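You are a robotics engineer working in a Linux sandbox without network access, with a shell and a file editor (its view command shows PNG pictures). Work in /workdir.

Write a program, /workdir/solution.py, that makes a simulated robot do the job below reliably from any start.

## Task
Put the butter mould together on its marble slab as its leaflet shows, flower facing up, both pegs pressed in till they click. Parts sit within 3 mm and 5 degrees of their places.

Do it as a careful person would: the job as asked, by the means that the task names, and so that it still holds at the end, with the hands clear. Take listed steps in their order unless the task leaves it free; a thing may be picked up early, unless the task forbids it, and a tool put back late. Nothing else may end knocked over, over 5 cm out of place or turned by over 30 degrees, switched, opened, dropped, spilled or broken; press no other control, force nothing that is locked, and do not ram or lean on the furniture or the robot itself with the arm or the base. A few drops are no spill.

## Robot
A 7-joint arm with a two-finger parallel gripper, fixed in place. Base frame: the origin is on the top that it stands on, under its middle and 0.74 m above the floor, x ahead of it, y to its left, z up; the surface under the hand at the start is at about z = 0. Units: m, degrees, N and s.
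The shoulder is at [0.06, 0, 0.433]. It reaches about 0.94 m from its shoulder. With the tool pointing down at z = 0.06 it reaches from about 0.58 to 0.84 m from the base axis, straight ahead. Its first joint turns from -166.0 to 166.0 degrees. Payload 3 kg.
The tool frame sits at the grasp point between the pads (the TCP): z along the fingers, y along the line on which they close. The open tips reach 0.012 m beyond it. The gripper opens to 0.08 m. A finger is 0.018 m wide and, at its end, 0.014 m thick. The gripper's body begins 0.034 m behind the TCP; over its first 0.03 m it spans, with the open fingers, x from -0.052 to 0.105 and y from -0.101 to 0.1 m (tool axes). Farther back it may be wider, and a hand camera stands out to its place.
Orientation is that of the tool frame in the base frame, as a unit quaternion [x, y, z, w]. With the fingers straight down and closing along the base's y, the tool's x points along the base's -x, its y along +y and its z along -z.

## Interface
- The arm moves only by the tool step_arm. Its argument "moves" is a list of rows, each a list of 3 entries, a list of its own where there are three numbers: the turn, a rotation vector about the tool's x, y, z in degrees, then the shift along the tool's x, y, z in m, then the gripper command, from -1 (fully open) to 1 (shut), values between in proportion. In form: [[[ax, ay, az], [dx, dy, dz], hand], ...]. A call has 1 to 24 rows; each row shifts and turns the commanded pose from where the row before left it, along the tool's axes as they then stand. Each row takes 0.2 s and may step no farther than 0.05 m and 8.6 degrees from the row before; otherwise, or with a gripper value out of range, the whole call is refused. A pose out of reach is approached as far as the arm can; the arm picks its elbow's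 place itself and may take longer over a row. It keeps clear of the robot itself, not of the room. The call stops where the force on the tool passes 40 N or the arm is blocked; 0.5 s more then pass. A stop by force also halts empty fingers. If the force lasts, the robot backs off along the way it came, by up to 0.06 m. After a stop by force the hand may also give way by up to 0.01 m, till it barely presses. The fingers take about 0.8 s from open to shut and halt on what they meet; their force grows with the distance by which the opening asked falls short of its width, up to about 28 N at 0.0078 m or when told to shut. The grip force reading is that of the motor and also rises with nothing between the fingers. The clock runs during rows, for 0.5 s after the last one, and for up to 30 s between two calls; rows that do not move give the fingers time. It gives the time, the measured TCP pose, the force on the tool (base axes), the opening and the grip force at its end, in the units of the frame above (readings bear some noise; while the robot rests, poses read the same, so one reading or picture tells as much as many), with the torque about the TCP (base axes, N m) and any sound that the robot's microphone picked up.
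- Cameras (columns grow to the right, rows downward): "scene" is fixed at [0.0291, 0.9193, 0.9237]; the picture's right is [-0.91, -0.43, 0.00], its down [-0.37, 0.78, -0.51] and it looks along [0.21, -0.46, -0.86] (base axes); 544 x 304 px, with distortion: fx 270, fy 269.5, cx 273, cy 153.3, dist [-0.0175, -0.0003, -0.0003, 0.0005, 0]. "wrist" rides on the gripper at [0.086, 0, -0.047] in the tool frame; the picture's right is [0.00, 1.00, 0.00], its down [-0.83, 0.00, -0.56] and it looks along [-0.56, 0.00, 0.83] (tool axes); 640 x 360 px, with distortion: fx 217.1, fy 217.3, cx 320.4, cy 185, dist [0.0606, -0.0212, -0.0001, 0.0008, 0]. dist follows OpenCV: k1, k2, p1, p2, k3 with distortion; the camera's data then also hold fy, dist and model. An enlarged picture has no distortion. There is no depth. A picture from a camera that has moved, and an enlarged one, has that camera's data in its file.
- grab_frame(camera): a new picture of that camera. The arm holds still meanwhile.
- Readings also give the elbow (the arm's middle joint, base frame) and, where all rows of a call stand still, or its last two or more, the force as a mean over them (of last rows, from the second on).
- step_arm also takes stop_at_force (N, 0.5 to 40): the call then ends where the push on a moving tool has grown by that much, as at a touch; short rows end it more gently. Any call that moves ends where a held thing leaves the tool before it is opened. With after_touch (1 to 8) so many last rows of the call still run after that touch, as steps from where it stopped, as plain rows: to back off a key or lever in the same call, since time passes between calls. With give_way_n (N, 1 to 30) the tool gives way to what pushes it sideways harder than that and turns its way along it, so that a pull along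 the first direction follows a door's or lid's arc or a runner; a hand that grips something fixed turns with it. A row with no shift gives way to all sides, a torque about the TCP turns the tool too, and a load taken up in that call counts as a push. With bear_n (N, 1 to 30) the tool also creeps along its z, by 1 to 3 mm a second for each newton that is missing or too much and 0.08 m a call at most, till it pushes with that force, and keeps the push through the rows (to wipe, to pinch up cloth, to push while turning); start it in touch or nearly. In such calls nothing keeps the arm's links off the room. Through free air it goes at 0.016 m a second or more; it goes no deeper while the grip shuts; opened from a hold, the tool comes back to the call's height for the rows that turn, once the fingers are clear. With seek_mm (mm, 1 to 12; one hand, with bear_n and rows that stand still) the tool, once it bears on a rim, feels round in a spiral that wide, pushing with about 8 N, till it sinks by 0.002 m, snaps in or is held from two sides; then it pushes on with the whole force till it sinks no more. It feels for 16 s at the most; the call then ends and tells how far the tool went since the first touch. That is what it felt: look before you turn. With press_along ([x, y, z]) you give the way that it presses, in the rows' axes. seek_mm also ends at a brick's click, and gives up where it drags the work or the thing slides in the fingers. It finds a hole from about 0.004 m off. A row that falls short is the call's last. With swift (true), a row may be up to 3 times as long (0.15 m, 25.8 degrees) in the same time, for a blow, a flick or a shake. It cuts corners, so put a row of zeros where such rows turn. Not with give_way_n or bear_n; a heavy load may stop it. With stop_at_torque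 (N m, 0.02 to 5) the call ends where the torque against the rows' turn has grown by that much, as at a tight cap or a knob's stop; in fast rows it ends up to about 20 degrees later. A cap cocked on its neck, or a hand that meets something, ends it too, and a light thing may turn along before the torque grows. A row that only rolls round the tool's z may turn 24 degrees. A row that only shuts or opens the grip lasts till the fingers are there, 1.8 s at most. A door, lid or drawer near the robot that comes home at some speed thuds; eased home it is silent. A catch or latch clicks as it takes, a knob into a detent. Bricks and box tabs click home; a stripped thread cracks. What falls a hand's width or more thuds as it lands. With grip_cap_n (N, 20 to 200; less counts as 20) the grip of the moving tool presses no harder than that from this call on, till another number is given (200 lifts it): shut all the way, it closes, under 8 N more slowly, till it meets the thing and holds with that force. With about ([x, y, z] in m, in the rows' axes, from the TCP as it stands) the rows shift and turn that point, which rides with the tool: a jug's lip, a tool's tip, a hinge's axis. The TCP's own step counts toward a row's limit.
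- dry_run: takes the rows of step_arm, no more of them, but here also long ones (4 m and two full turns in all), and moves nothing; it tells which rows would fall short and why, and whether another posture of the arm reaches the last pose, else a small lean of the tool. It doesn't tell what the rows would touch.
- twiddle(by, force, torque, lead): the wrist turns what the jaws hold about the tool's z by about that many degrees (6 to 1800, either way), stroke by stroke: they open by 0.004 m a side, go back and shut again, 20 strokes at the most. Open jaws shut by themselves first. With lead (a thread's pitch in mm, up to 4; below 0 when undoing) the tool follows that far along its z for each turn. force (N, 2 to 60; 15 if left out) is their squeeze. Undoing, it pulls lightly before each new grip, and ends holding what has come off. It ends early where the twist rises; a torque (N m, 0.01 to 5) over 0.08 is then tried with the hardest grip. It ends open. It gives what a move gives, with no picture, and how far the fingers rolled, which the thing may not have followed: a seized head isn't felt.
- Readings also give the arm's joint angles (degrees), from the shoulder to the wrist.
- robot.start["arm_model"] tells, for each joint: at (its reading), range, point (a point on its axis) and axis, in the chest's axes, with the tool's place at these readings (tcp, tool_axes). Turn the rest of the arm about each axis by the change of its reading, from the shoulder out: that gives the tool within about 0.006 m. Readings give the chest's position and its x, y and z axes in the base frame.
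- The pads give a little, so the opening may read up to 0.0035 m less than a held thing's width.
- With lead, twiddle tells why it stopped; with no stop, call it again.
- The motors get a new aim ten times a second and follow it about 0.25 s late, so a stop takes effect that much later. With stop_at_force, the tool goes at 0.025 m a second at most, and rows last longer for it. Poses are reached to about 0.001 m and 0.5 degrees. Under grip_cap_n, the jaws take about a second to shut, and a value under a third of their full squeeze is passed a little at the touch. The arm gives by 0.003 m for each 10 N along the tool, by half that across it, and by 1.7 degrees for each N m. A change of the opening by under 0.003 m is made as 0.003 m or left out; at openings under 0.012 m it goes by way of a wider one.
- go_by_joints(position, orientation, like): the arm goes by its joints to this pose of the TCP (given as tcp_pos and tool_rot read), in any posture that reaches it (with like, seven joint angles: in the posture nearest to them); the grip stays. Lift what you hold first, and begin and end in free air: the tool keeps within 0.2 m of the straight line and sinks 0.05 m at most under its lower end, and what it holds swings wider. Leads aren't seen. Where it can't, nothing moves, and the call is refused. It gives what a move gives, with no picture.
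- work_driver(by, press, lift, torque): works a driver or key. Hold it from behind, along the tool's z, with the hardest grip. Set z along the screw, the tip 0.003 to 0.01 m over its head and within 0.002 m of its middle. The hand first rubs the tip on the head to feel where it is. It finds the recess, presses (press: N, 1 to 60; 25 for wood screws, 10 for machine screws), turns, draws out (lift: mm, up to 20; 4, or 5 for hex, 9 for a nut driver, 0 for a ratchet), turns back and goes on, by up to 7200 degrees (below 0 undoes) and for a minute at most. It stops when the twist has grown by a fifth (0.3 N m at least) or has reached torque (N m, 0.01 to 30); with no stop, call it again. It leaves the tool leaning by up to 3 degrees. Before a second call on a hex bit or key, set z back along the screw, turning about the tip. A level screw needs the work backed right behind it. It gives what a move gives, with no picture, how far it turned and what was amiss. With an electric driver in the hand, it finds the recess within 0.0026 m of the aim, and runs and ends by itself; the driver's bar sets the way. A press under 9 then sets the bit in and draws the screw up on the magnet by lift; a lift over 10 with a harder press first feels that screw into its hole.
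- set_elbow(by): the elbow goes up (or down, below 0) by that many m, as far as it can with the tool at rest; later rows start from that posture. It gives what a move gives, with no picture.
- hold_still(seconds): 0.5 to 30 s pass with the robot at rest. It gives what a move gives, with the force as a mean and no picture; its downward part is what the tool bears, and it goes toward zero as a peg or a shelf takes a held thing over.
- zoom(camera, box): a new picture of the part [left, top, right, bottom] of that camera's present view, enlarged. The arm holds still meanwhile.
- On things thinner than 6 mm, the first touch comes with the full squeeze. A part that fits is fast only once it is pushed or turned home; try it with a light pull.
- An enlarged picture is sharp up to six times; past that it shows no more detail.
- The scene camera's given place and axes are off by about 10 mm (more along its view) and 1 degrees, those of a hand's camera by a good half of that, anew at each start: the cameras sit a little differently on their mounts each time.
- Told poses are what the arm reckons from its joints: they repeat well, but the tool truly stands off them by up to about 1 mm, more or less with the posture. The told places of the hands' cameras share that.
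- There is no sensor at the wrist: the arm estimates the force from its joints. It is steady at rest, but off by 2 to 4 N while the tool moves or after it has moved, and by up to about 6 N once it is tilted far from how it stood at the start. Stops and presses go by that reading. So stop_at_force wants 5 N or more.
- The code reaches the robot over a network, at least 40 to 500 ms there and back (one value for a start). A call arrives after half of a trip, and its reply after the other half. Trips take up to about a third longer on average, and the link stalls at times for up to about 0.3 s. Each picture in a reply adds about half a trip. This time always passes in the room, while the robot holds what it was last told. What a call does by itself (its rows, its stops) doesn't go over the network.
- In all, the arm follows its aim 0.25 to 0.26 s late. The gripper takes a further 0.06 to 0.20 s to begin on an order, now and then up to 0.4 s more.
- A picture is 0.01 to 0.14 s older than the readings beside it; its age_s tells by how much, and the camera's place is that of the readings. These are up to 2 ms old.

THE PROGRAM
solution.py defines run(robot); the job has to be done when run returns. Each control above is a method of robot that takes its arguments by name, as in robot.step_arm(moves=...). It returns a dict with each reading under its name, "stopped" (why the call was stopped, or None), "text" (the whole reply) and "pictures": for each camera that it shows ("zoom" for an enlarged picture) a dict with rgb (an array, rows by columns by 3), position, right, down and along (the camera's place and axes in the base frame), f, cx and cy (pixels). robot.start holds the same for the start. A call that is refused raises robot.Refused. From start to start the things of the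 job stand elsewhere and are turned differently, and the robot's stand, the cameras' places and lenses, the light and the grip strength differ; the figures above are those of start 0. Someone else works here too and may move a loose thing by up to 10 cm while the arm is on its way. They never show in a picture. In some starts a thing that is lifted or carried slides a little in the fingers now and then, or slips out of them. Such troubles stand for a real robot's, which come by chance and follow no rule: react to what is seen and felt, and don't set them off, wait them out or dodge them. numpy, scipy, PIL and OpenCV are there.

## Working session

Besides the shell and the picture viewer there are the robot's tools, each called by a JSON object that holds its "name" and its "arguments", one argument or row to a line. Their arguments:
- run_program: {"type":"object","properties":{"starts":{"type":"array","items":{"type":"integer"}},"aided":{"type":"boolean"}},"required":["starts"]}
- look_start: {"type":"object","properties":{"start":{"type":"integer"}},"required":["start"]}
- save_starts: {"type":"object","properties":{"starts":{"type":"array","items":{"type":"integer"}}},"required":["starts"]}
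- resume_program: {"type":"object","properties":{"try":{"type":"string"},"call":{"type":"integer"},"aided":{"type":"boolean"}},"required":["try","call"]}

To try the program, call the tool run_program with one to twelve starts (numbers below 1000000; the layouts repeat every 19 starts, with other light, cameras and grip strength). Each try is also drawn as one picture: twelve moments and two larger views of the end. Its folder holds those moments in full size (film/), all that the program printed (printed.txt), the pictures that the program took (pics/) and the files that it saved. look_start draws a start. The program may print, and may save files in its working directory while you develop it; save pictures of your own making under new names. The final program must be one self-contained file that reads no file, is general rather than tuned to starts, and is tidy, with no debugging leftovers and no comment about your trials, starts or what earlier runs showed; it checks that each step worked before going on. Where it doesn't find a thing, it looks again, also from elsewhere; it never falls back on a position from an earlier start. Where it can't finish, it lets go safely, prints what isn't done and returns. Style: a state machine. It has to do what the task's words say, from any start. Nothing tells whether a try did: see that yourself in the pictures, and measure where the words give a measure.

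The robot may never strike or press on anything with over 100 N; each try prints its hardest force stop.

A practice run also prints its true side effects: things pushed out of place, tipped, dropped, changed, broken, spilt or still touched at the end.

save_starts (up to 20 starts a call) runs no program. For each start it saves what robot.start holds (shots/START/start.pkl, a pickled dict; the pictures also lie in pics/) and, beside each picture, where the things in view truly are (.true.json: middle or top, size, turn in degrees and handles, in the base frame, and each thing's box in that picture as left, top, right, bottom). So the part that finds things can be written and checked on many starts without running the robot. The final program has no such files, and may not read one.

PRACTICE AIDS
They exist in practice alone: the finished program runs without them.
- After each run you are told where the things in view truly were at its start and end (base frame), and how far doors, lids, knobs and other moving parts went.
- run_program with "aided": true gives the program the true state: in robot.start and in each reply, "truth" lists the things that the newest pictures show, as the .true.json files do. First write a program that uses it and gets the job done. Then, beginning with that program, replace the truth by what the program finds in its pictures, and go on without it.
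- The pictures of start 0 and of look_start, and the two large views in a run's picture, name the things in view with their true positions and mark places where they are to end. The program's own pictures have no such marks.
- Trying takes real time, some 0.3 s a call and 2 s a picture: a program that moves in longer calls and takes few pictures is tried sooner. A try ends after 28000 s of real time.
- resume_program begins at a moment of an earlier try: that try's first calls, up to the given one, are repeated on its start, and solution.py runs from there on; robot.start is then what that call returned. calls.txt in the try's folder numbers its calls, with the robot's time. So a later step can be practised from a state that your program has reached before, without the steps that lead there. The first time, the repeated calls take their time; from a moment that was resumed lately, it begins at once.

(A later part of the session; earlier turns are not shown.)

```bash
cd /workdir; cat src/d_vision.py src/d_vision_find.py
```

```text
# ------------------------------------------------------------------------------------- pictures

def ramp(values, low, high):
    return np.clip((values - low) / (high - low), 0, 1)


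def sampled(image, pixels, method=cv2.INTER_LINEAR):
    """The values of an image at an array of pixel positions."""
    flat = pixels.reshape(-1, 2).astype(np.float32)
    rows = np.concatenate([flat, np.zeros((-len(flat) % 1000 or 1000, 2), np.float32)]).reshape(-1, 1000, 2)
    values = cv2.remap(image, rows, None, method, borderMode=cv2.BORDER_REPLICATE)
    return values.reshape(-1, *image.shape[2:])[:len(flat)].reshape(pixels.shape[:-1] + image.shape[2:])


def hidden(points, lens, bodies):
    """Which points are hidden from the lens by convex bodies, given as stacks of planes."""
    covered = np.zeros(len(points), bool)
    for planes in bodies:
        at_point = np.moveaxis(planes[..., :3] @ points.T, -1, 0) + planes[..., 3] + .08
        at_lens = planes[..., :3] @ lens + planes[..., 3] + .08
        crossing = at_point / np.where(at_point == at_lens, 1e-9, at_point - at_lens)
        enters = np.where(at_point > 0, np.where(at_lens < 0, crossing, 1), 0).max(-1)
        leaves = np.where(at_lens > 0, np.where(at_point < 0, crossing, 0), 1).min(-1)
        covered |= (enters < leaves).any(1)
    return covered


HUES = {'wood': (-58, 50), 'green': (-148, 28), 'blue': (122, 38)}


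class Eye:
    """What is learnt about the hand's camera: where it truly sits in its told frame, and its colour cast."""

    def __init__(self):
        self.mount, self.cast = np.eye(4), np.zeros(3, np.float32)

    def calibrate(self, slab, views, others, reaches):
        """Fits the mount together with the slab's pose, and takes the marble as white; tells how well it fits."""
        fit = refine([slab], views, others, shift(*slab.centre), np.array([6, 6, .4, .05, .05, 3]), reaches=reaches, calibrate=True)
        slab.pose, self.mount = fit.motion @ slab.pose, self.mount @ fit.mount
        rim = carry(slab.pose, grid(np.linspace(-100, 100, 30), both_ways(48, 58), [24]))
        colours = np.concatenate([sampled(view.image, view.project(rim))[view.shows(view.project(rim))] for view in views])
        light = np.log(colours[colours.max(1) <= max(240, np.quantile(colours.max(1), .1))] + 6)
        self.cast = np.median(light - light[:, 1:2], 0).astype(np.float32)
        return fit.support


class View:
    """A picture of the hand's camera; some boxes that ride with the tool are in its way."""

    def __init__(self, picture, in_the_way, eye):
        self.image = cv2.GaussianBlur(picture['rgb'].astype(np.float32), (0, 0), .7)
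        self.told, self.eye = camera_pose(picture), eye
        self.tool = self.told @ inverse(CAMERA_IN_TOOL)
        self.focal = np.array([picture['f'], picture.get('fy', picture['f'])])
        self.middle = np.array([picture['cx'], picture['cy']])
        self.distortion = picture.get('dist', np.zeros(5))
        self.size = np.array(self.image.shape[1::-1])
        self.hand = Boxes(self.tool @ in_the_way.poses, in_the_way.halves + 1.5 * X)
        self.spreads = {}

    @property
    def camera(self):
        return self.told @ self.eye.mount

    def project(self, points):
        """The pixel positions of points; those outside the field of view land far off the picture."""
        local = carry(inverse(self.camera), points)
        x, y = np.moveaxis(local[..., :2] / np.maximum(local[..., 2:], 1e-3), -1, 0)
        k1, k2, p1, p2, k3 = self.distortion
        r = np.minimum(x * x + y * y, 3.3)
        radial = 1 + r * (k1 + r * (k2 + r * k3))
        bent = np.stack([x * radial + 2 * p1 * x * y + p2 * (r + 2 * x * x),
                         y * radial + 2 * p2 * x * y + p1 * (r + 2 * y * y)], -1)
        return np.where(r[..., None] < 3.3, self.focal * bent + self.middle, -1e4)

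    def shows(self, pixels, border=3):
        return ((pixels >= border) & (pixels < self.size - 1 - border)).all(-1)

    def box_round(self, points, tool):
        """The part of such a picture that would show these points with the tool at another pose."""
        pixels = np.clip(self.project(carry(self.tool @ inverse(tool), points)), 0, self.size)
        half = self.size / 2 * np.clip((np.ptp(pixels, axis=0) / self.size).max() + .04, 1 / 6, 1)
        middle = np.clip((pixels.min(0) + pixels.max(0)) / 2, half, self.size - half)
        return [int(edge) for edge in (*(middle - half), *(middle + half))]

    def sharpness(self, point):
        """Pixels for each mm at a point."""
        return self.focal[0] / np.linalg.norm(point - self.camera[:3, 3])

    def colour(self, kind):
        """How well each pixel fits a kind of surface, from 0 to 1, and how far that can be trusted."""
        light = np.log(self.image + 6) - self.eye.cast
        red, blue = light[..., 0] - light[..., 1], light[..., 2] - light[..., 1]
        chroma, hue = np.hypot(red, blue), np.degrees(np.arctan2(blue, red))
        fits = {name: ramp(chroma, .06, .13) * ramp(np.abs(wrapped(hue - middle)), width + 6, width - 6)
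                for name, (middle, width) in HUES.items()}
        fits['white'] = ramp(chroma, .22, .15) * ramp(light[..., 1], 3.4, 3.8)
        glare = ramp(chroma, .14, .08) * ramp(self.image.max(2), 190, 220)
        masked = np.maximum(glare, fits['wood'] * (kind in ('white', 'blue')))
        return fits[kind], self.unblocked * (1 - .9 * masked * (1 - fits[kind]))

    @cached_property
    def unblocked(self):
        """Which pixels are free of the hand."""
        free = np.ones(self.image.shape[:2], np.float32)
        for pose, half in zip(self.hand.poses, self.hand.halves):
            pixels = self.project(carry(pose, (half + 1) * grid(*[np.linspace(-1, 1, 5)] * 3)))
            pixels = pixels[pixels[:, 0] > -1e4].astype(np.int32)
            if len(pixels):
                cv2.fillConvexPoly(free, cv2.convexHull(pixels), 0)
        return free

    @cached_property
    def gradients(self):
        scale = 1 / 8 / (self.image.mean(2, keepdims=True) + 25)
        return np.concatenate([cv2.Sobel(self.image, -1, *order) * scale for order in ((1, 0), (0, 1))], 2)

    def spread_edges(self, radius):
        """Maps of how near an edge is, for eight directions."""
        radius = min((1, 2, 3, 5, 8), key=lambda step: abs(step - radius))
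        if radius not in self.spreads:
            maps = []
            for x, y, _ in map(towards, np.arange(8) * 22.5):
                across, along = (np.linalg.norm(a * self.gradients[..., :3] + b * self.gradients[..., 3:], axis=2)
                                 for a, b in ((x, y), (-y, x)))
                strength = np.maximum(0, across - 2 * along - .008)
                strength = cv2.dilate(strength / (strength + .03), np.ones((radius | 1,) * 2))
                maps.append(cv2.GaussianBlur(strength, (0, 0), .6 * radius))
            self.spreads[radius] = (255 * np.array(maps)).astype(np.uint8)
        return self.spreads[radius]

    def outline(self, things, others, spacing):
        """Points on the edges of these things that the picture shows, and the edges' normals in it."""
        lens, points, normals = self.camera[:3, 3], [], []
        for thing in things:
            shape, own_lens = thing.shape, carry(inverse(thing.pose), lens)
            facing = np.einsum('nkj,nj->nk', shape.normals, unit(own_lens - shape.points))
            index = np.flatnonzero(np.where(shape.sharp, facing.max(1) > .03, facing.prod(1) < 0))
            here = carry(thing.pose, shape.points[index])
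            pixels = self.project(here)
            step = self.project(here + shape.pitch * shape.along[index] @ thing.pose[:3, :3].T) - pixels
            keep = np.flatnonzero(self.shows(pixels, 5) & (shape.rank[index] * spacing < np.linalg.norm(step, axis=1)))
            keep = keep[~hidden(shape.points[index[keep]], own_lens, (planes[None] for planes in shape.planes))]
            blockers = sum((other.boxes for other in (*things, *others) if other is not thing), self.hand + STAND)
            keep = keep[~hidden(here[keep], lens, [blockers.planes()])]
            points.append(here[keep])
            normals.append(unit(step[keep, ::-1] * (-1, 1)))
        return np.concatenate(points), np.concatenate(normals)

    def nearest_edges(self, pixels, normals, reach):
        """How far along its normal each pixel is from a fitting edge, and that edge's contrast."""
        steps = np.arange(-math.ceil(reach) - 1, math.ceil(reach) + 1.1, .5)
        tangents = normals[:, ::-1] * (-1, 1)
        places = (pixels[:, None, None] + steps[:, None, None] * normals[:, None, None]
                  + np.array([-2., 0, 2])[:, None] * tangents[:, None, None])
        profiles = sampled(self.image, places, cv2.INTER_CUBIC).mean(2)
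        contrast = np.linalg.norm(profiles[:, 3:-1] - profiles[:, 1:-3], axis=2) / (profiles[:, 2:-2].mean(2) + 25)
        light = np.maximum(profiles, 0) ** 1.5
        slope = np.linalg.norm(light[:, 2:] - light[:, :-2], axis=2)
        before, at, after, steps = slope[:, :-2], slope[:, 1:-1], slope[:, 2:], steps[2:-2]
        merit = (at > before) * (at >= after) * (contrast > .012) * np.sqrt(contrast) * np.exp(-1.4 * (steps / reach) ** 2)
        best = np.arange(len(pixels)), merit.argmax(1)
        nudge = .25 * (before - after)[best] / np.minimum((before - 2 * at + after)[best], -1e-9)
        found = merit[best] > 0
        return np.where(found, steps[best[1]] + nudge, 0), found * contrast[best]


# ------------------------------------------------------------------------------ fitting of poses

def twisted(twists):
    """The poses for rows of a shift and a rotation vector."""
    poses = np.tile(np.eye(4), np.shape(twists)[:-1] + (1, 1))
    poses[..., :3, :3] = Rotation.from_rotvec(twists[..., 3:], degrees=True).as_matrix()
    poses[..., :3, 3] = twists[..., :3]
    return poses


def twist_slopes(frame, points, slopes):
    """How a twist in a frame changes values that grow by these slopes as the points move."""
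    local = slopes @ frame[:3, :3]
    return np.hstack([local, np.radians(np.cross(carry(inverse(frame), points), local))])


@dataclass
class Fit:
    """The motion that makes things fit the pictures, how well they then fit, and how unexpected the motion is."""
    motion: np.ndarray
    support: float
    evidence: float
    surprise: float
    doubt: np.ndarray
    mount: np.ndarray


MOUNT_DOUBT = np.array([8, 8, 12, 1, 1, 1.])
VIEW_DOUBT = np.array([.4, .4, .4, .06, .06, .06])


def refine(things, views, others, frame, doubt, motion=np.eye(4), reaches=(4, 2.5, 1.5), calibrate=False):
    """Draws the edges of things, as one rigid body, onto the edges in the pictures.

    The unknowns are twists: one of the things in the given frame, one of the camera on its mount
    and a small one for the told place of each picture.
    """
    start = inverse(frame) @ motion @ frame
    state = np.concatenate([start[:3, 3], turn_of(start), np.zeros(6 + 6 * len(views))])
    one_place = all(apart(view.told, views[0].told)[0] < 1 for view in views)
    prior = (np.concatenate([doubt, MOUNT_DOUBT * calibrate, *[VIEW_DOUBT * (not one_place)] * len(views)]) + 1e-3) ** -2
    for reach in reaches:
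        motion = frame @ twisted(state[:6]) @ inverse(frame)
        moved = [Thing(thing.shape, motion @ thing.pose) for thing in things]
        slopes, misses, contrasts = [], [], []
        for i, view in enumerate(views):
            own = slice(12 + 6 * i, 18 + 6 * i)
            points, normals = view.outline(moved, others, 5)
            seen = carry(view.camera @ inverse(twisted(state[6:12] + state[own])) @ inverse(view.camera), points)
            pixels = view.project(seen)
            miss, contrast = view.nearest_edges(pixels, normals, reach)
            slope = np.stack([((view.project(seen + .01 * axis) - pixels) * normals).sum(1) for axis in (X, Y, Z)], 1) * 100
            rows = np.zeros((len(points), len(state)))
            rows[:, :6] = twist_slopes(placed(frame, (motion @ frame)[:3, 3]), points, slope)
            rows[:, 6:12] = rows[:, own] = -twist_slopes(view.camera, points, slope)
            slopes.append(rows), misses.append(miss), contrasts.append(contrast)
        slopes, misses, contrasts = map(np.concatenate, (slopes, misses, contrasts))
        step = np.zeros(len(state))
        for width in np.geomspace(.6 * reach, max(.5, .25 * reach), 5):
            weights = np.sqrt(ramp(contrasts, 0, .08)) / (1 + ((slopes @ step - misses) / width) ** 2) ** 2 / 1.5
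            normal = slopes.T @ (slopes * weights[:, None]) + np.diag(prior)
            step = np.linalg.solve(normal, slopes.T @ (weights * misses) - prior * state)
        state += step
    hits = ramp(contrasts, .012, .03) * ramp(np.abs(slopes @ step - misses), 1.2, .6)
    return Fit(frame @ twisted(state[:6]) @ inverse(frame), hits.sum() / (len(hits) + 5), (hits - .45).sum(),
               (prior * state ** 2)[:6].sum(), np.sqrt(np.diag(np.linalg.inv(normal))[:6]), twisted(state[6:12]))


def search(things, views, others, frame, doubt, count=3):
    """The most promising motions of things within twice the doubt about their pose."""
    centre = things[0].centre
    lever = np.array([1, 1, 1, *[math.radians(things[0].shape.size.max() / 3)] * 3])
    outlines = []
    for view in views:
        points, normals = view.outline(things, others, 4)
        choice = spaced(np.arange(len(points)), 360 // len(views))
        directions = np.round(np.degrees(np.arctan2(*normals[choice].T[::-1])) / 22.5).astype(int) % 8
        outlines.append((view, points[choice], directions))
    random = np.random.default_rng(0)
    twists, spread = np.zeros((1, 6)), 2 * doubt
    for number in (1500, 100, 40):
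        twists = (twists[:, None] + random.uniform(-1, 1, (number, 6)) * spread * (np.arange(number) > 0)[:, None]).reshape(-1, 6)
        grain = np.sort(spread * lever)[-3:].mean() * 1.6 / number ** (1 / 3)
        motions = frame @ twisted(twists) @ inverse(frame)
        scores = -.003 * ((twists / doubt) ** 2).sum(1)
        for view, points, directions in outlines:
            pixels = view.project(points @ motions[:, :3, :3].transpose(0, 2, 1) + motions[:, None, :3, 3])
            columns, rows = np.moveaxis(np.clip(pixels.round(), 0, view.size - 1).astype(int), -1, 0)
            near = view.spread_edges(grain * view.sharpness(centre))[directions, rows, columns] * view.shows(pixels)
            scores += near.sum(1) / 255 / max(30, sum(len(outline[1]) for outline in outlines))
        best = []
        while len(best) < 8 and scores.max() > -1:
            best.append(twists[scores.argmax()])
            scores[np.linalg.norm((twists - best[-1]) * lever, axis=1) < max(2., 1.5 * grain)] = -1
        twists, spread = np.array(best), spread / 3.5
    return frame @ twisted(twists[:count]) @ inverse(frame)


def locate(things, views, others, frame, doubt):
    """The best fit of things whose pose is known only roughly."""
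    starts = [np.eye(4), *search(things, views, others, frame, doubt)]
    fits = [refine(things, views, others, frame, doubt, start) for start in starts]
    return max(fits, key=lambda fit: fit.evidence - 1.5 * fit.surprise)


def first_mount(slab, views, others):
    """A first estimate of the camera's mount and the slab's pose, from the slab's place in each picture alone."""
    frame, doubt = shift(*slab.centre), np.array([12, 12, 7, .6, .6, 3])
    fits = [locate([slab], [view], others, frame, doubt) for view in views]
    marks = carry(slab.pose, grid((-100, 100), (-60, 60), [24]))
    seen = [carry(inverse(view.camera) @ fit.motion, marks) for view, fit in zip(views, fits)]

    def motion(state):
        return frame @ shift(*state[:2], -slab.pose[2, 3]) @ spin(state[2] * Z) @ inverse(frame)

    def misses(state):
        return np.concatenate([state[3:] / MOUNT_DOUBT] + [
            fit.support ** 2 * (carry(view.camera @ twisted(state[3:]), own) - carry(motion(state), marks)).ravel()
            for view, fit, own in zip(views, fits, seen)])

    state = least_squares(misses, np.zeros(9), loss='soft_l1').x
    return twisted(state[3:]), motion(state) @ slab.pose


# ---------------------------------------------------------------------------- finding of things

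class Hull:
    """A grid of the cells of space that have a given colour in all pictures that show them."""

    def __init__(self, views, colour, low, high, cell):
        self.low, self.cell = np.array(low, float), cell
        self.points = np.stack(np.meshgrid(*(np.arange(a, b, cell) for a, b in zip(low, high)), indexing='ij'), -1)
        agreeing, self.seeing = np.zeros((2,) + self.points.shape[:3], np.float32)
        for view in views:
            pixels = view.project(self.points)
            fits, trust = view.colour(colour)
            weight = sampled(trust, pixels) * view.shows(pixels, 0)
            agreeing += weight * sampled(cv2.dilate(fits, np.ones((3, 3))), pixels)
            self.seeing += weight
        self.share = agreeing / (self.seeing + 1e-3)
        self.filled = ramp(self.share, .55, .95) * ramp(self.seeing, .5, 1.5)

    def holds(self, thing):
        """The share of a thing that lies in filled cells."""
        cells = np.round((carry(thing.pose, thing.shape.core) - self.low) / self.cell).astype(int)
        return self.filled[tuple(np.clip(cells, 0, np.array(self.filled.shape) - 1).T)].mean()

    def remove(self, thing, margin=3.):
        near = np.linalg.norm(self.points - thing.centre, axis=-1) < np.linalg.norm(thing.shape.size) + margin
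        near &= self.filled > 0
        self.filled[near] *= thing.shape.depth(carry(inverse(thing.pose), self.points[near])) > margin

    def guesses(self, shape, rests, count):
        """The likeliest poses of a shape that rests in one of the given ways."""
        margin = int(np.linalg.norm(shape.size) * .8 / self.cell) + 5
        filled = np.pad(self.filled, margin)
        strides = np.array(filled.strides) // filled.itemsize
        scores, poses = [], []
        for rest in rests:
            level = int(np.clip((carry(rest, shape.centre)[2] - self.low[2]) / self.cell, 0, self.filled.shape[2] - 1))
            cells = np.argwhere(cv2.dilate(self.filled[..., level], np.ones((3, 3))) > .5)
            index = (np.column_stack([cells, np.zeros(len(cells), int)]) + margin) @ strides
            upright = abs(rest[2, 2]) > .99
            heights = carry(rest, shape.rind)[:, 2]
            rind = shape.rind[(heights > 0) & (heights < self.points[..., 2].max() + self.cell)][:140]
            for yaw in range(0, 360 if not upright or shape is LEAFLET else 1 if shape.round else 180, 6):
                pose = spin(yaw * Z) @ rest
                inside, outside = (
                    filled.ravel()[index[:, None] + np.round((carry(pose, points) - self.low * Z) / self.cell).astype(int) @ strides].mean(1)
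                    for points in (shape.core, rind))
                score = inside ** 2 - .7 * outside
                for i in np.argsort(-score)[:60]:
                    scores.append(score[i])
                    poses.append(shift(*self.low[:2] + self.cell * cells[i]) @ pose)
        scores, poses, chosen = np.array(scores), np.array(poses), []
        while len(chosen) < count and scores.max(initial=0) > .1:
            chosen.append(poses[scores.argmax()])
            distance, angle = misfit(shape, poses, chosen[-1])
            scores[(distance < 2 * rough_doubt(shape)[0]) & (angle < 13)] = 0
        return chosen


def rough_doubt(shape):
    """The doubt about the pose of a thing that has only been guessed."""
    return np.array([*[5 + shape.size.max() / 25] * 2, *((3, 2.5, 2.5) if shape.pinches else (1, .2, .2)), 5])


def misfit(shape, poses, other):
    """How far poses of a shape are from another, as a distance and an angle, allowing for its symmetry."""
    steps = inverse(other) @ poses
    distance = np.linalg.norm(steps[..., :3, :3] @ shape.centre + steps[..., :3, 3] - shape.centre, axis=-1)
    cosine = (np.einsum('...ij,kji->...k', steps[..., :3, :3], shape.symmetries[:, :3, :3]).max(-1) - 1) / 2
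    return distance, np.degrees(np.arccos(np.clip(steps[..., 2, 2] if shape.round else cosine, -1, 1)))


def showing(views, thing, count=4):
    """The pictures that show a part best; for a big thing, all of them."""
    if not thing.shape.pinches:
        return views
    points = carry(thing.pose, thing.shape.core)
    worth = np.array([view.shows(view.project(points)).mean() ** 2 * view.sharpness(thing.centre) for view in views])
    return [views[i] for i in np.argsort(-worth)[:count] if worth[i] >= .25 * worth.max()]


def examine(thing, views, others, doubt, fitter=locate):
    """A thing at the pose that fits the pictures best, and that fit."""
    fit = fitter([thing], showing(views, thing), others, shift(*thing.centre), doubt)
    return Thing(thing.shape, fit.motion @ thing.pose, fit.support), fit


def settled(thing, views, others):
    """The best fit among the ways in which a thing may fill the same box: as found, level or, given several sides, askew."""
    shape, middle = thing.shape, shift(z=thing.shape.size[2] / 2)
    halves = [middle @ spin(180 * axis) @ inverse(middle) for axis in (X, Y, Z)]
    poses = [thing.pose] + [thing.pose @ half for half in halves if misfit(shape, half, np.eye(4))[1] > 90]
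    for pose in list(poses):
        lean = spin(swing(pose[:3, 2], Z))
        if 1 < slant(pose[:3, 2]) < 10:
            poses.append(shift(*thing.centre) @ lean @ shift(*-thing.centre) @ pose)
    fits = [examine(Thing(shape, pose), views, others, rough_doubt(shape), refine) for pose in poses]
    best, fit = max(fits, key=lambda found: found[1].evidence + 6 * found[0].pose[2, 2])
    if len(views) > 1:
        askew, other = examine(best, views, others, np.array([3, 3, 4, 12, 12, 3.]))
        if other.evidence > max(fit.evidence + 12, fit.evidence * 1.1):
            return askew
    return best


def leaned(peg, view):
    """A held peg, leaned between the pads so that its tip lies where the shaft's colour ends in a picture."""
    scale, (top, tip) = view.sharpness(peg.pose[:3, 3]), view.project(carry(peg.pose, [55 * Z, 0 * Z]))
    along = unit(tip - top)
    steps = np.arange(0, np.linalg.norm(tip - top) + 25 * scale, .25)
    colours = sampled(view.image, top + steps[:, None, None] * along + grid((-scale, 0, scale)) * along[::-1] * (-1, 1)).mean(1)
    light = np.log(colours + 12)
    change = light[20:] - light[:-20]
    brighter = change.mean(1)
    strength = np.linalg.norm(change - brighter[:, None], axis=1) + .12 * np.abs(brighter)
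    first = np.argmax((strength[:-2] > min(.12, .6 * strength.max())) & (strength[:-2] >= strength[2:]))
    leans = view.tool @ twisted(np.arange(-20, 20, .05)[:, None] * np.eye(6)[4]) @ inverse(view.tool) @ peg.pose
    ends = ((view.project(carry(leans, PEG.corners[PEG.corners[:, 2] < 2])) - top) @ along).max(1)
    return Thing(PEG, leans[np.abs(ends - steps[first + 11]).argmin()])


def overlap(thing, others):
    """The share of a thing that lies within others."""
    core = carry(thing.pose, thing.shape.core)
    return sum((other.shape.depth(carry(inverse(other.pose), core)) < -1.5).mean() for other in others)


def recognise(wanted, hull, views, known, rests):
    """Things of the wanted shapes that a hull suggests and that the edges in the pictures bear out."""
    wanted, found = list(wanted), []
    while wanted:
        missing = len(wanted)
        fits = [examine(Thing(shape, pose @ spin(turn * Z)), views, known + found, rough_doubt(shape))
                for shape in dict.fromkeys(wanted) for pose in hull.guesses(shape, rests(shape), 4 + 2 * wanted.count(shape))
                for turn in ((0, 180) if len(shape.symmetries) == 1 else (0,))]
        for thing, fit in sorted(fits, key=lambda pair: -pair[1].evidence):
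            if DEBUG: print('      ', thing.shape.name, DEBUG(thing.pose), '%.2f %.0f hold %.2f' % (fit.support, fit.evidence, hull.holds(thing)))
            support, share = (.6, .6) if thing.shape.pinches else (.5, .3)
            if thing.shape in wanted and fit.support > support and hull.holds(thing) > share and overlap(thing, known + found) < .2:
                wanted.remove(thing.shape)
                found.append(thing)
                hull.remove(thing)
        if len(wanted) == missing:
            break
    return found
DEBUG = None
```

```bash
cd /workdir; cat dev/tail.py dev/exp_head.py dev/off.py dev/sub.py; cat dev/lg.sh dev/sm.sh dev/keep.sh; cat dev/tr.py dev/x3.py
```

```text
# ======================================================================= development only
import pickle, time, traceback, copy
np.set_printoptions(precision=1, suppress=True, linewidth=200)
NAMES = {'grooved marble slab': SLAB, 'long mould board': LONG_BOARD, 'short mould board': SHORT_BOARD, 'walnut yoke': YOKE,
         'carved flower print': PRINT, 'butter plunger': PLUNGER, 'boxwood peg': PEG, 'butter mould leaflet': LEAFLET,
         'mould parts board': TRAY, 'mould board rack': TRAY}
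LOG = []
COST = {}
T0 = time.time()
LIMIT = 7000
STOP = None
TXT = open('log.txt', 'w')
def say(*a):
    print(*a, file=TXT, flush=True)
_print = print
def print(*a, **k):
    if 'file' in k or a[0] not in ('check', 'press'): _print(*a, **k)
    if 'file' not in k: _print('   !!', *a, file=TXT, flush=True)
def desc(p): return '%.1f %.1f %.1f yaw %.1f tilt %.1f' % (*p[:3, 3], heading(p[:3, 0]), slant(p[:3, 2]))
def plain(t): return None if t is None else (t.shape.name, t.pose.copy())
import io, base64
SAVED = {}
RESUME = None
SHAPES = {s.name: s for s in (*NAMES.values(), RAILS, HOLDER)}
CLASSES = {c.__name__: c for c in (Thing, Scene, Eye, Boxes, Transfer, Goal)}
def freeze(job):
    class P(pickle.Pickler):
        def persistent_id(self, o): return o.name if isinstance(o, Shape) else o.__name__ if isinstance(o, type) and o.__name__ in CLASSES else None
    f = io.BytesIO()
    P(f).dump(({k: v for k, v in vars(job).items() if k not in ('robot', 'arm', 'views', 'wide')}, {k: v for k, v in vars(job.arm).items() if k != 'robot'}))
    return zlib.compress(f.getvalue())
def thaw(data):
    class U(pickle.Unpickler):
        def persistent_load(self, n): return SHAPES.get(n) or CLASSES[n]
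    return U(io.BytesIO(zlib.decompress(data))).load()
import zlib
class Spy:
    def __init__(self, robot):
        self.r, self.start, self.Refused, self.n, self.t, self.truth, self.job = robot, robot.start, robot.Refused, 0, 0, None, None
    def __getattr__(self, name):
        def call(**k):
            self.n += 1
            if time.time() - T0 > LIMIT: raise SystemError('out of real time')
            t0 = time.time()
            try:
                r = getattr(self.r, name)(**k)
                c = COST.setdefault(name, [0, 0, 0]); c[0] += 1; c[1] += time.time() - t0; c[2] += r.get('t', self.t) - self.t
            except self.Refused as e:
                say('   #%d %s REFUSED %s' % (self.n, name, e), self.job.arm.joints.round(), np.round(k.get('like', []))); raise
            self.t = r.get('t', self.t)
            if r.get('truth'): self.truth = r['truth']
            e = dict(n=self.n, call=name, args=k, reply={a: b for a, b in r.items() if a not in ('pictures', 'text', 'arm_model')})
            for cam, p in (r.get('pictures') or {}).items():
                j, sc = self.job, self.job.scene
                e['pic'] = dict(cam=cam, data={a: b for a, b in p.items() if a != 'rgb'}, opening=j.arm.opening, mount=j.eye.mount.copy(), cast=j.eye.cast.copy(),
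                                state=self.state, slab=plain(sc.slab), loose=[plain(t) for t in sc.loose], fixtures=[plain(t) for t in sc.fixtures],
                                filled=[sc.places.index(t) for t in sc.filled], held=[plain(t) for t in j.held], tool=j.arm.pose.copy(),
                                aim=j.arm.aim.copy(), part=plain(j.transfer.part) if j.transfer else None, goal=j.transfer.goal.pose.copy() if j.transfer else None)
            LOG.append(e)
            if name == 'dry_run':
                if 'fall short' in r['text']: say('   #%d dry_run %s' % (self.n, r['text'][:300]))
            elif r.get('stopped') or r.get('heard') or 'out of reach' in r['text']:
                say('   #%d %s stopped=%s heard=%s f=%s tcp=%s w=%.1f q=%s' % (self.n, name, r.get('stopped'), r.get('heard'), r.get('force'), np.array(r['tcp_pos']) * 1e3, r['gripper_width'] * 1e3, np.round(r['joint angles'])))
            if name == 'go_by_joints' and np.abs(np.array(r['joint angles']) - k['like']).max() > 6 and abs(k['like'][1]) > 8:
                say('   #%d posture off' % self.n, np.array(k['like']), np.array(r['joint angles']))
            return r
        return call
def versus(thing):
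    T = SPY.truth or []
    T = T if isinstance(T, list) else T['things']
    c = [t for t in T if NAMES.get(t['name']) is thing.shape]
    if not c: return ''
    mid = carry(thing.pose, (thing.shape.corners.max(0) + thing.shape.corners.min(0)) / 2)
    t = min(c, key=lambda t: np.linalg.norm(np.array(t['centre']) * 1e3 - mid))
    yaw = t.get('yaw', 0) + (90 if thing.shape is YOKE else 180 if thing.shape is LONG_BOARD else 0)
    per = 360 if thing.shape is LONG_BOARD else 180
    return '[err %s %.0f truetilt %s]' % (mid - np.array(t['centre']) * 1e3, 0 if thing.shape.round else (heading(thing.pose[:3, 0]) - yaw + per / 2) % per - per / 2, t.get('tilt'))
def traced(cls, name, after=None):
    f = getattr(cls, name)
    def g(self, *a, **k):
        t0 = time.process_time()
        if cls is Job and name in STATES:
            SPY.state = name; say('%s #%d t=%.0f real=%.0f' % (name.upper(), SPY.n, SPY.t, time.time() - T0))
            if STOP and STOP(self, name): raise SystemError('stop')
            SAVED[SPY.n] = (name, freeze(self))
        r = f(self, *a, **k)
        if after: after(self, r, *a)
        if time.process_time() - t0 > 4: say('   (%s took %.0f s cpu)' % (name, time.process_time() - t0))
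        return r
    g.__name__ = name
    setattr(cls, name, g)
def listing(things):
    for t in things: say('     ', t.shape.name, desc(t.pose), versus(t))
def plan_text(j, r):
    t = j.transfer
    if t and r and r.__name__ in ('approach', 'bring'):
        q = [posture(p @ t.hold, ways_off(p @ t.hold, 50))[0] for p in (t.part.pose, t.goal.pose)]
        say('   plan', t.part.shape.name, 'cost %.1f' % t.cost, 'hold', t.hold[:3, 3], 'tilt %.0f' % slant(-(t.part.pose @ t.hold)[:3, 2]), 'w', t.width, 'drop', t.goal.drop, 'seat' if t.goal.place else 'rest ' + desc(t.goal.pose), 'q', *[None if a is None else a[0].round() for a in q])
def measured(j, r):
    t = j.transfer
    d = inverse(t.goal.pose) @ j.held[0].pose
    say('   #%d sup %s off %s %s hold %s %s slab %s' % (SPY.n, '%.2f %.2f d%.2f' % j.supports, d[:3, 3], turn_of(d), t.hold[:3, 3], '%.1f' % slant(-t.hold[:3, 2]), desc(j.scene.slab.pose)), versus(j.held[0]), versus(j.scene.slab))
STATES = [n for n in 'survey calibrate search choose approach grip bring align insert put_down release press verify inspect wind_up make_room drag'.split() if hasattr(Job, n)]
AFTER = dict(survey=lambda j, r: listing([j.scene.slab]),
             calibrate=lambda j, r: (listing(j.scene.things()), say('   mount', j.eye.mount[:3, 3], turn_of(j.eye.mount).round(2).tolist(), 'cast', j.eye.cast.round(2).tolist(), 'unknown', len(j.scene.unknown.poses), 'leads', *j.leads)),
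             search=lambda j, r: listing(j.scene.loose), choose=plan_text, make_room=plan_text,
             approach=lambda j, r: listing([j.transfer.part]),
             grip=lambda j, r: say('   width %.1f' % j.arm.opening, 'q', j.arm.joints.round()),
             insert=lambda j, r: say('   ends', (inverse(j.transfer.goal.pose) @ j.held[0].pose)[:3, 3], 'q', j.arm.joints.round()))
for n in STATES: traced(Job, n, AFTER.get(n))
traced(Job, 'measure', measured)
def run(robot):
    global SPY
    SPY = Spy(robot)
    SPY.job = Job(SPY)
    t0 = time.time()
    try:
        SPY.job.run()
    except Exception:
        say(traceback.format_exc()[-1500:]); _print(traceback.format_exc()[-200:])
    finally:
        pickle.dump(LOG, open('log.pkl', 'wb')); pickle.dump(SAVED, open('states.pkl', 'wb'))
        say('cost', {k: [round(x) for x in v] for k, v in COST.items()})
        _print('calls', SPY.n, 'sim', SPY.t, 'real %.0f' % (time.time() - t0), 'cpu %.0f' % time.process_time(), 'setbacks', SPY.job.setbacks)
import numpy as np, math
from scipy.spatial.transform import Rotation as Ro
def show(tag, r):
    T = r.get('truth') or []
    T = T if isinstance(T, list) else T['things']
    print(tag, np.round(np.array(r['tcp_pos']) * 1e3, 1), r['force'], (r.get('stopped') or '')[:40], r.get('heard') or '', 't', r['t'],
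          [(np.round(np.array(t['centre']) * 1e3).astype(int).tolist(), t.get('yaw'), t.get('tilt')) for t in T if WHAT in t['name'] and abs(t['centre'][0] - r['tcp_pos'][0]) < .02])
    return r
def rows(r, pts, grip=1.):
    """pts: (dx, dy, dz, yaw) offsets in base axes from the present aim"""
    R = Ro.from_quat(r['tool_rot']); out = []; last = np.zeros(4)
    for p in np.array(pts, float):
        d = p - last; last = p
        out.append([R.inv().apply([0, 0, d[3]]).tolist(), R.inv().apply(d[:3] / 1e3).tolist(), grip])
    return out
def down(r): return Ro.from_quat(r['tool_rot']).inv().apply([0, 0, -1]).tolist()
WHAT = 'long'
import sys,pickle,glob,json,time,os
src=''.join(open(f).read() for f in sorted(glob.glob('/workdir/src/*.py')))
open('/tmp/full.py','w').write(src); sys.path.insert(0,'/tmp')
from full import *
from PIL import Image,ImageDraw
np.set_printoptions(precision=2,suppress=True,linewidth=200)
NAMES={'grooved marble slab':SLAB,'long mould board':LONG_BOARD,'short mould board':SHORT_BOARD,'walnut yoke':YOKE,'carved flower print':PRINT,'butter plunger':PLUNGER,'boxwood peg':PEG,'butter mould leaflet':LEAFLET,'mould parts board':TRAY,'mould board rack':TRAY}
def truth_things(L):
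    out=[]
    for t in L:
        if t['name'] in NAMES:
            s=NAMES[t['name']]; yaw=t.get('yaw',0)+(90 if s is YOKE else 180 if s is LONG_BOARD else 0)
            out.append(Thing(s,shift(t['centre'][0]*1e3,t['centre'][1]*1e3,t['foot_top_z'][0]*1e3)@spin(yaw*Z)))
    return out
def truth(n): return truth_things(json.load(open(f'/workdir/shots/{n%19}/pics/000_scene.true.json'))['things'])
def survey(d):
    log,T=pickle.load(open(d+'/survey.pkl','rb'))
    e=Eye()
    return [(tag,View(p,fingers(w),e)) for tag,p,w,q in log]
def draw(v,things,others=(),s=1,col='red'):
    im=Image.fromarray((255*(v.image/255.)**.7).astype('u1'));im=im.resize((im.size[0]*s,im.size[1]*s),Image.BICUBIC);D=ImageDraw.Draw(im)
    if things:
        P,n=v.outline(things,others,3)
        for x,y in (v.project(P)+.5)*s-.5: D.point((round(x),round(y)),fill=col)
    return im
def sheet(ims,out,cols=3,scale=1):
    w=max(i.size[0] for i in ims);h=max(i.size[1] for i in ims);M=Image.new('RGB',(w*cols,h*((len(ims)+cols-1)//cols)))
    for i,im in enumerate(ims): M.paste(im,((i%cols)*w,(i//cols)*h))
    if scale!=1: M=M.resize((int(M.size[0]*scale),int(M.size[1]*scale)),Image.LANCZOS)
    M.save(out)
def classes(v):
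    c={k:v.colour(k)[0] for k in ('wood','white','green','blue')}; a=np.stack([np.maximum(c['wood'],c['white']),np.maximum(c['green']*.6,c['white']),np.maximum(c['blue'],c['white'])],2)*(.4+.6*v.unblocked[...,None])
    return Image.fromarray((255*a).astype('u1'))
def desc(p): return '%.1f %.1f %.1f yaw %.1f tilt %.1f'%(*p[:3,3],heading(p[:3,0]),slant(p[:3,2]))

E6=Eye();E6.mount=twisted(np.array([3.5,0,11.5,-.06,.5,.08]))
def old(name,e=E6):
    p=pickle.load(open('/workdir/runs/'+name+'.pkl','rb'));p['rgb']=np.array(Image.open('/workdir/runs/'+name+'.png').convert('RGB'))
    return View(p,fingers(p.get('w',80)),e)
def crop(v,things,others,P,s,size=(440,440)):
    u=v.project(np.array(P,float));x0,y0=int(u[0]-size[0]/s/2),int(u[1]-size[1]/s/2)
    return draw(v,things,others,s).crop((x0*s,y0*s,x0*s+size[0],y0*s+size[1]))
def wire(im,v,boxes,s=1,col='yellow'):
    D=ImageDraw.Draw(im);C=grid((-1,1),(-1,1),(-1,1))
    for p,h in zip(boxes.poses,boxes.halves):
        for a,b in itertools.combinations(C,2):
            if (a!=b).sum()==1:
                u=v.project(carry(p,np.linspace(a*h,b*h,30)))
                for c,d in zip(u,u[1:]):
                    if min(*c,*d)>-3000: D.line([*((c+.5)*s),*((d+.5)*s)],fill=col)
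    return im


SHAPES={s.name:s for s in NAMES.values()};SHAPES.update({'rails':RAILS,'peg holder':HOLDER})
def thing(p): return None if p is None else Thing(SHAPES[p[0]],p[1].copy())
class Run:
    def __init__(self,name):
        self.dir='/workdir/runs/'+name if '/' not in name else name
        self.log=pickle.load(open(self.dir+'/log.pkl','rb'));self.pics={e['n']:e for e in self.log if 'pic' in e};self.eye=Eye();self.cache={}
        F=sorted((f for f in glob.glob(self.dir.replace('/runs/','/data/')+'/*.png') if not os.path.basename(f).startswith('000')),key=lambda f:int(os.path.basename(f).split('_')[0]));F=F[len(F)-len(self.pics):];self.files=dict(zip(self.pics,F))
        self.start=int(name.split('start')[1])
    def view(self,n):
        if n not in self.cache:
            p=self.pics[n]['pic'];d=dict(p['data']);d['rgb']=np.array(Image.open(self.files[n]).convert('RGB'))
            self.cache[n]=View(d,fingers(p['opening']),self.eye)
        return self.cache[n]
    def numbers(self,state=None,lo=0,hi=1e9): return [n for n,e in self.pics.items() if lo<=n<=hi and state in (None,e['pic']['state'])]
    def views(self,*a,**k): return [self.view(n) for n in self.numbers(*a,**k)]
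    def scene(self,n,table=True):
        p=self.pics[n]['pic'];self.eye.mount,self.eye.cast=p['mount'].copy(),p['cast'].copy()
        s=Scene();s.slab=thing(p['slab']);s.loose=[thing(t) for t in p['loose']];s.fixtures=[thing(t) for t in p['fixtures']];s.filled=[s.places[i] for i in p['filled']]
        if table: s.map_table(self.views('survey')[:7])
        return s
    def truth(self,n):
        T=self.pics[n]['reply'].get('truth') or [];return truth_things(T if isinstance(T,list) else T['things'])
def err(t,T):
    c=[misfit(t.shape,t.pose,u.pose) for u in T if u.shape is t.shape]
    return '%.1f/%.1f'%min(c) if c else '?'
import io,zlib
CLASSES={c.__name__:c for c in (Thing,Scene,Eye,Boxes,Transfer,Goal)}
def thaw(data):
    class U(pickle.Unpickler):
        def persistent_load(self,n): return SHAPES.get(n) or CLASSES[n]
    return U(io.BytesIO(zlib.decompress(data))).load()
def state(run,n):
    S=pickle.load(open(f'/workdir/runs/{run}/states.pkl','rb'));n=max(k for k in S if k<=n);a,b=thaw(S[n][1])
    j=Job.__new__(Job);vars(j).update(a);j.arm=Arm.__new__(Arm);vars(j.arm).update(b);return j
def calls(run): return {e['n']:e for e in pickle.load(open(f'/workdir/runs/{run}/log.pkl','rb'))}
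def P(r,off=0):
    p=shift(*(np.multiply(r['tcp_pos'],1e3)+off));p[:3,:3]=Rotation.from_quat(r['tool_rot']).as_matrix();return p
import os; os.chdir('/workdir')
def sub(f,a,b,n=1):
    s=open(f).read(); assert s.count(a)>=1,(f,a); open(f,'w').write(s.replace(a,b) if n==0 else s.replace(a,b,n))
#!/bin/bash
# lg.sh RUN : compact log
sed 's/stopped in row/row/; s/: the force on the tool changed by as much as was asked; the commanded pose now lies on the row.s line, as far along as the tool got//; s/ truetilt / t/g; s/  */ /g' /workdir/runs/$1/log.txt | grep -v 'took .* cpu' | cut -c1-${2:-230}
#!/bin/bash
# sm.sh RUN FROM TO [width]: log between call numbers, without listings
/workdir/dev/lg.sh $1 400 | awk -v a=$2 -v b=$3 '/^[A-Z_]+ #/{n=substr($2,2)+0} n>=a&&n<=b' | sed 's/ real=[0-9]*//; s/ slab [-0-9. ]*yaw [-0-9.]* tilt [0-9.]*//; s/heard=None //; s/step_arm stopped=//; s/\. / /g; s/\.\]/]/g' | grep -v '^\(RELEASE\|VERIFY\|CHOOSE\|BRING\|GRIP\)' | cut -c1-${4:-170}
#!/bin/bash
# keep.sh 024 : copy pictures of a batch out of runs/
cd /workdir; mkdir -p data
for d in runs/$1_*; do n=$(basename $d); mkdir -p data/$n; [ -d $d/pics ] && cp $d/pics/*.png data/$n/; done; du -sh data
from off import *
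run,lo,hi=sys.argv[1],int(sys.argv[2]),int(sys.argv[3]);keys=sys.argv[4:]
C=calls(run);last=None
for n,e in C.items():
    if lo<=n<=hi:
        r=e['reply'];T=r.get('truth') or [];T=T if isinstance(T,list) else T['things']
        s=' | '.join('%s %s y%s t%s'%(t['name'].split()[-2][:4]+t['name'].split()[-1][:3],' '.join('%d'%round(x*1e3) for x in t['centre']),t.get('yaw'),t.get('tilt')) for t in T if any(k in t['name'] for k in keys))
        if s and s!=last: print(n,e['call'][:4],e.get('pic',{}).get('state',''),s.replace('.0',''));last=s
# x3.py RUN LO HI: commanded and reached TCP, in the goal's frame
import sys; sys.path.insert(0,'/workdir/dev')
from off import *
run,lo,hi=sys.argv[1],int(sys.argv[2]),int(sys.argv[3])
C=calls(run); j=state(run,lo); off=j.arm.offset
first=min(n for n in C if n>=lo and 'pic' in C[n]); G=C[first]['pic']['goal']; aim=C[first]['pic']['aim']
def loc(p): return carry(inverse(G),p[:3,3]).round(1)
for n in range(first,hi+1):
    e=C[n];r=e['reply']
    if 'pic' in e:
        aim=e['pic']['aim']
        if e['pic']['cam']=='zoom': print(n,'   pic aim',loc(aim),'tool',loc(e['pic']['tool']),'goal',loc(e['pic']['goal']),'held',loc(e['pic']['held'][0][1]) if e['pic']['held'] else '')
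    elif e['call']=='step_arm':
        for a,d,g in e['args']['moves']: aim=aim@shift(*np.multiply(d,1e3))@spin(a)
        p=P(r,off); print(n,'to',loc(aim),'at',loc(p),'rot',turn_of(inverse(aim)@p).round(1),'STOP' if r.get('stopped') else '',r['force'],np.round(r['joint angles']).astype(int))
        if r.get('stopped'): aim=p
```

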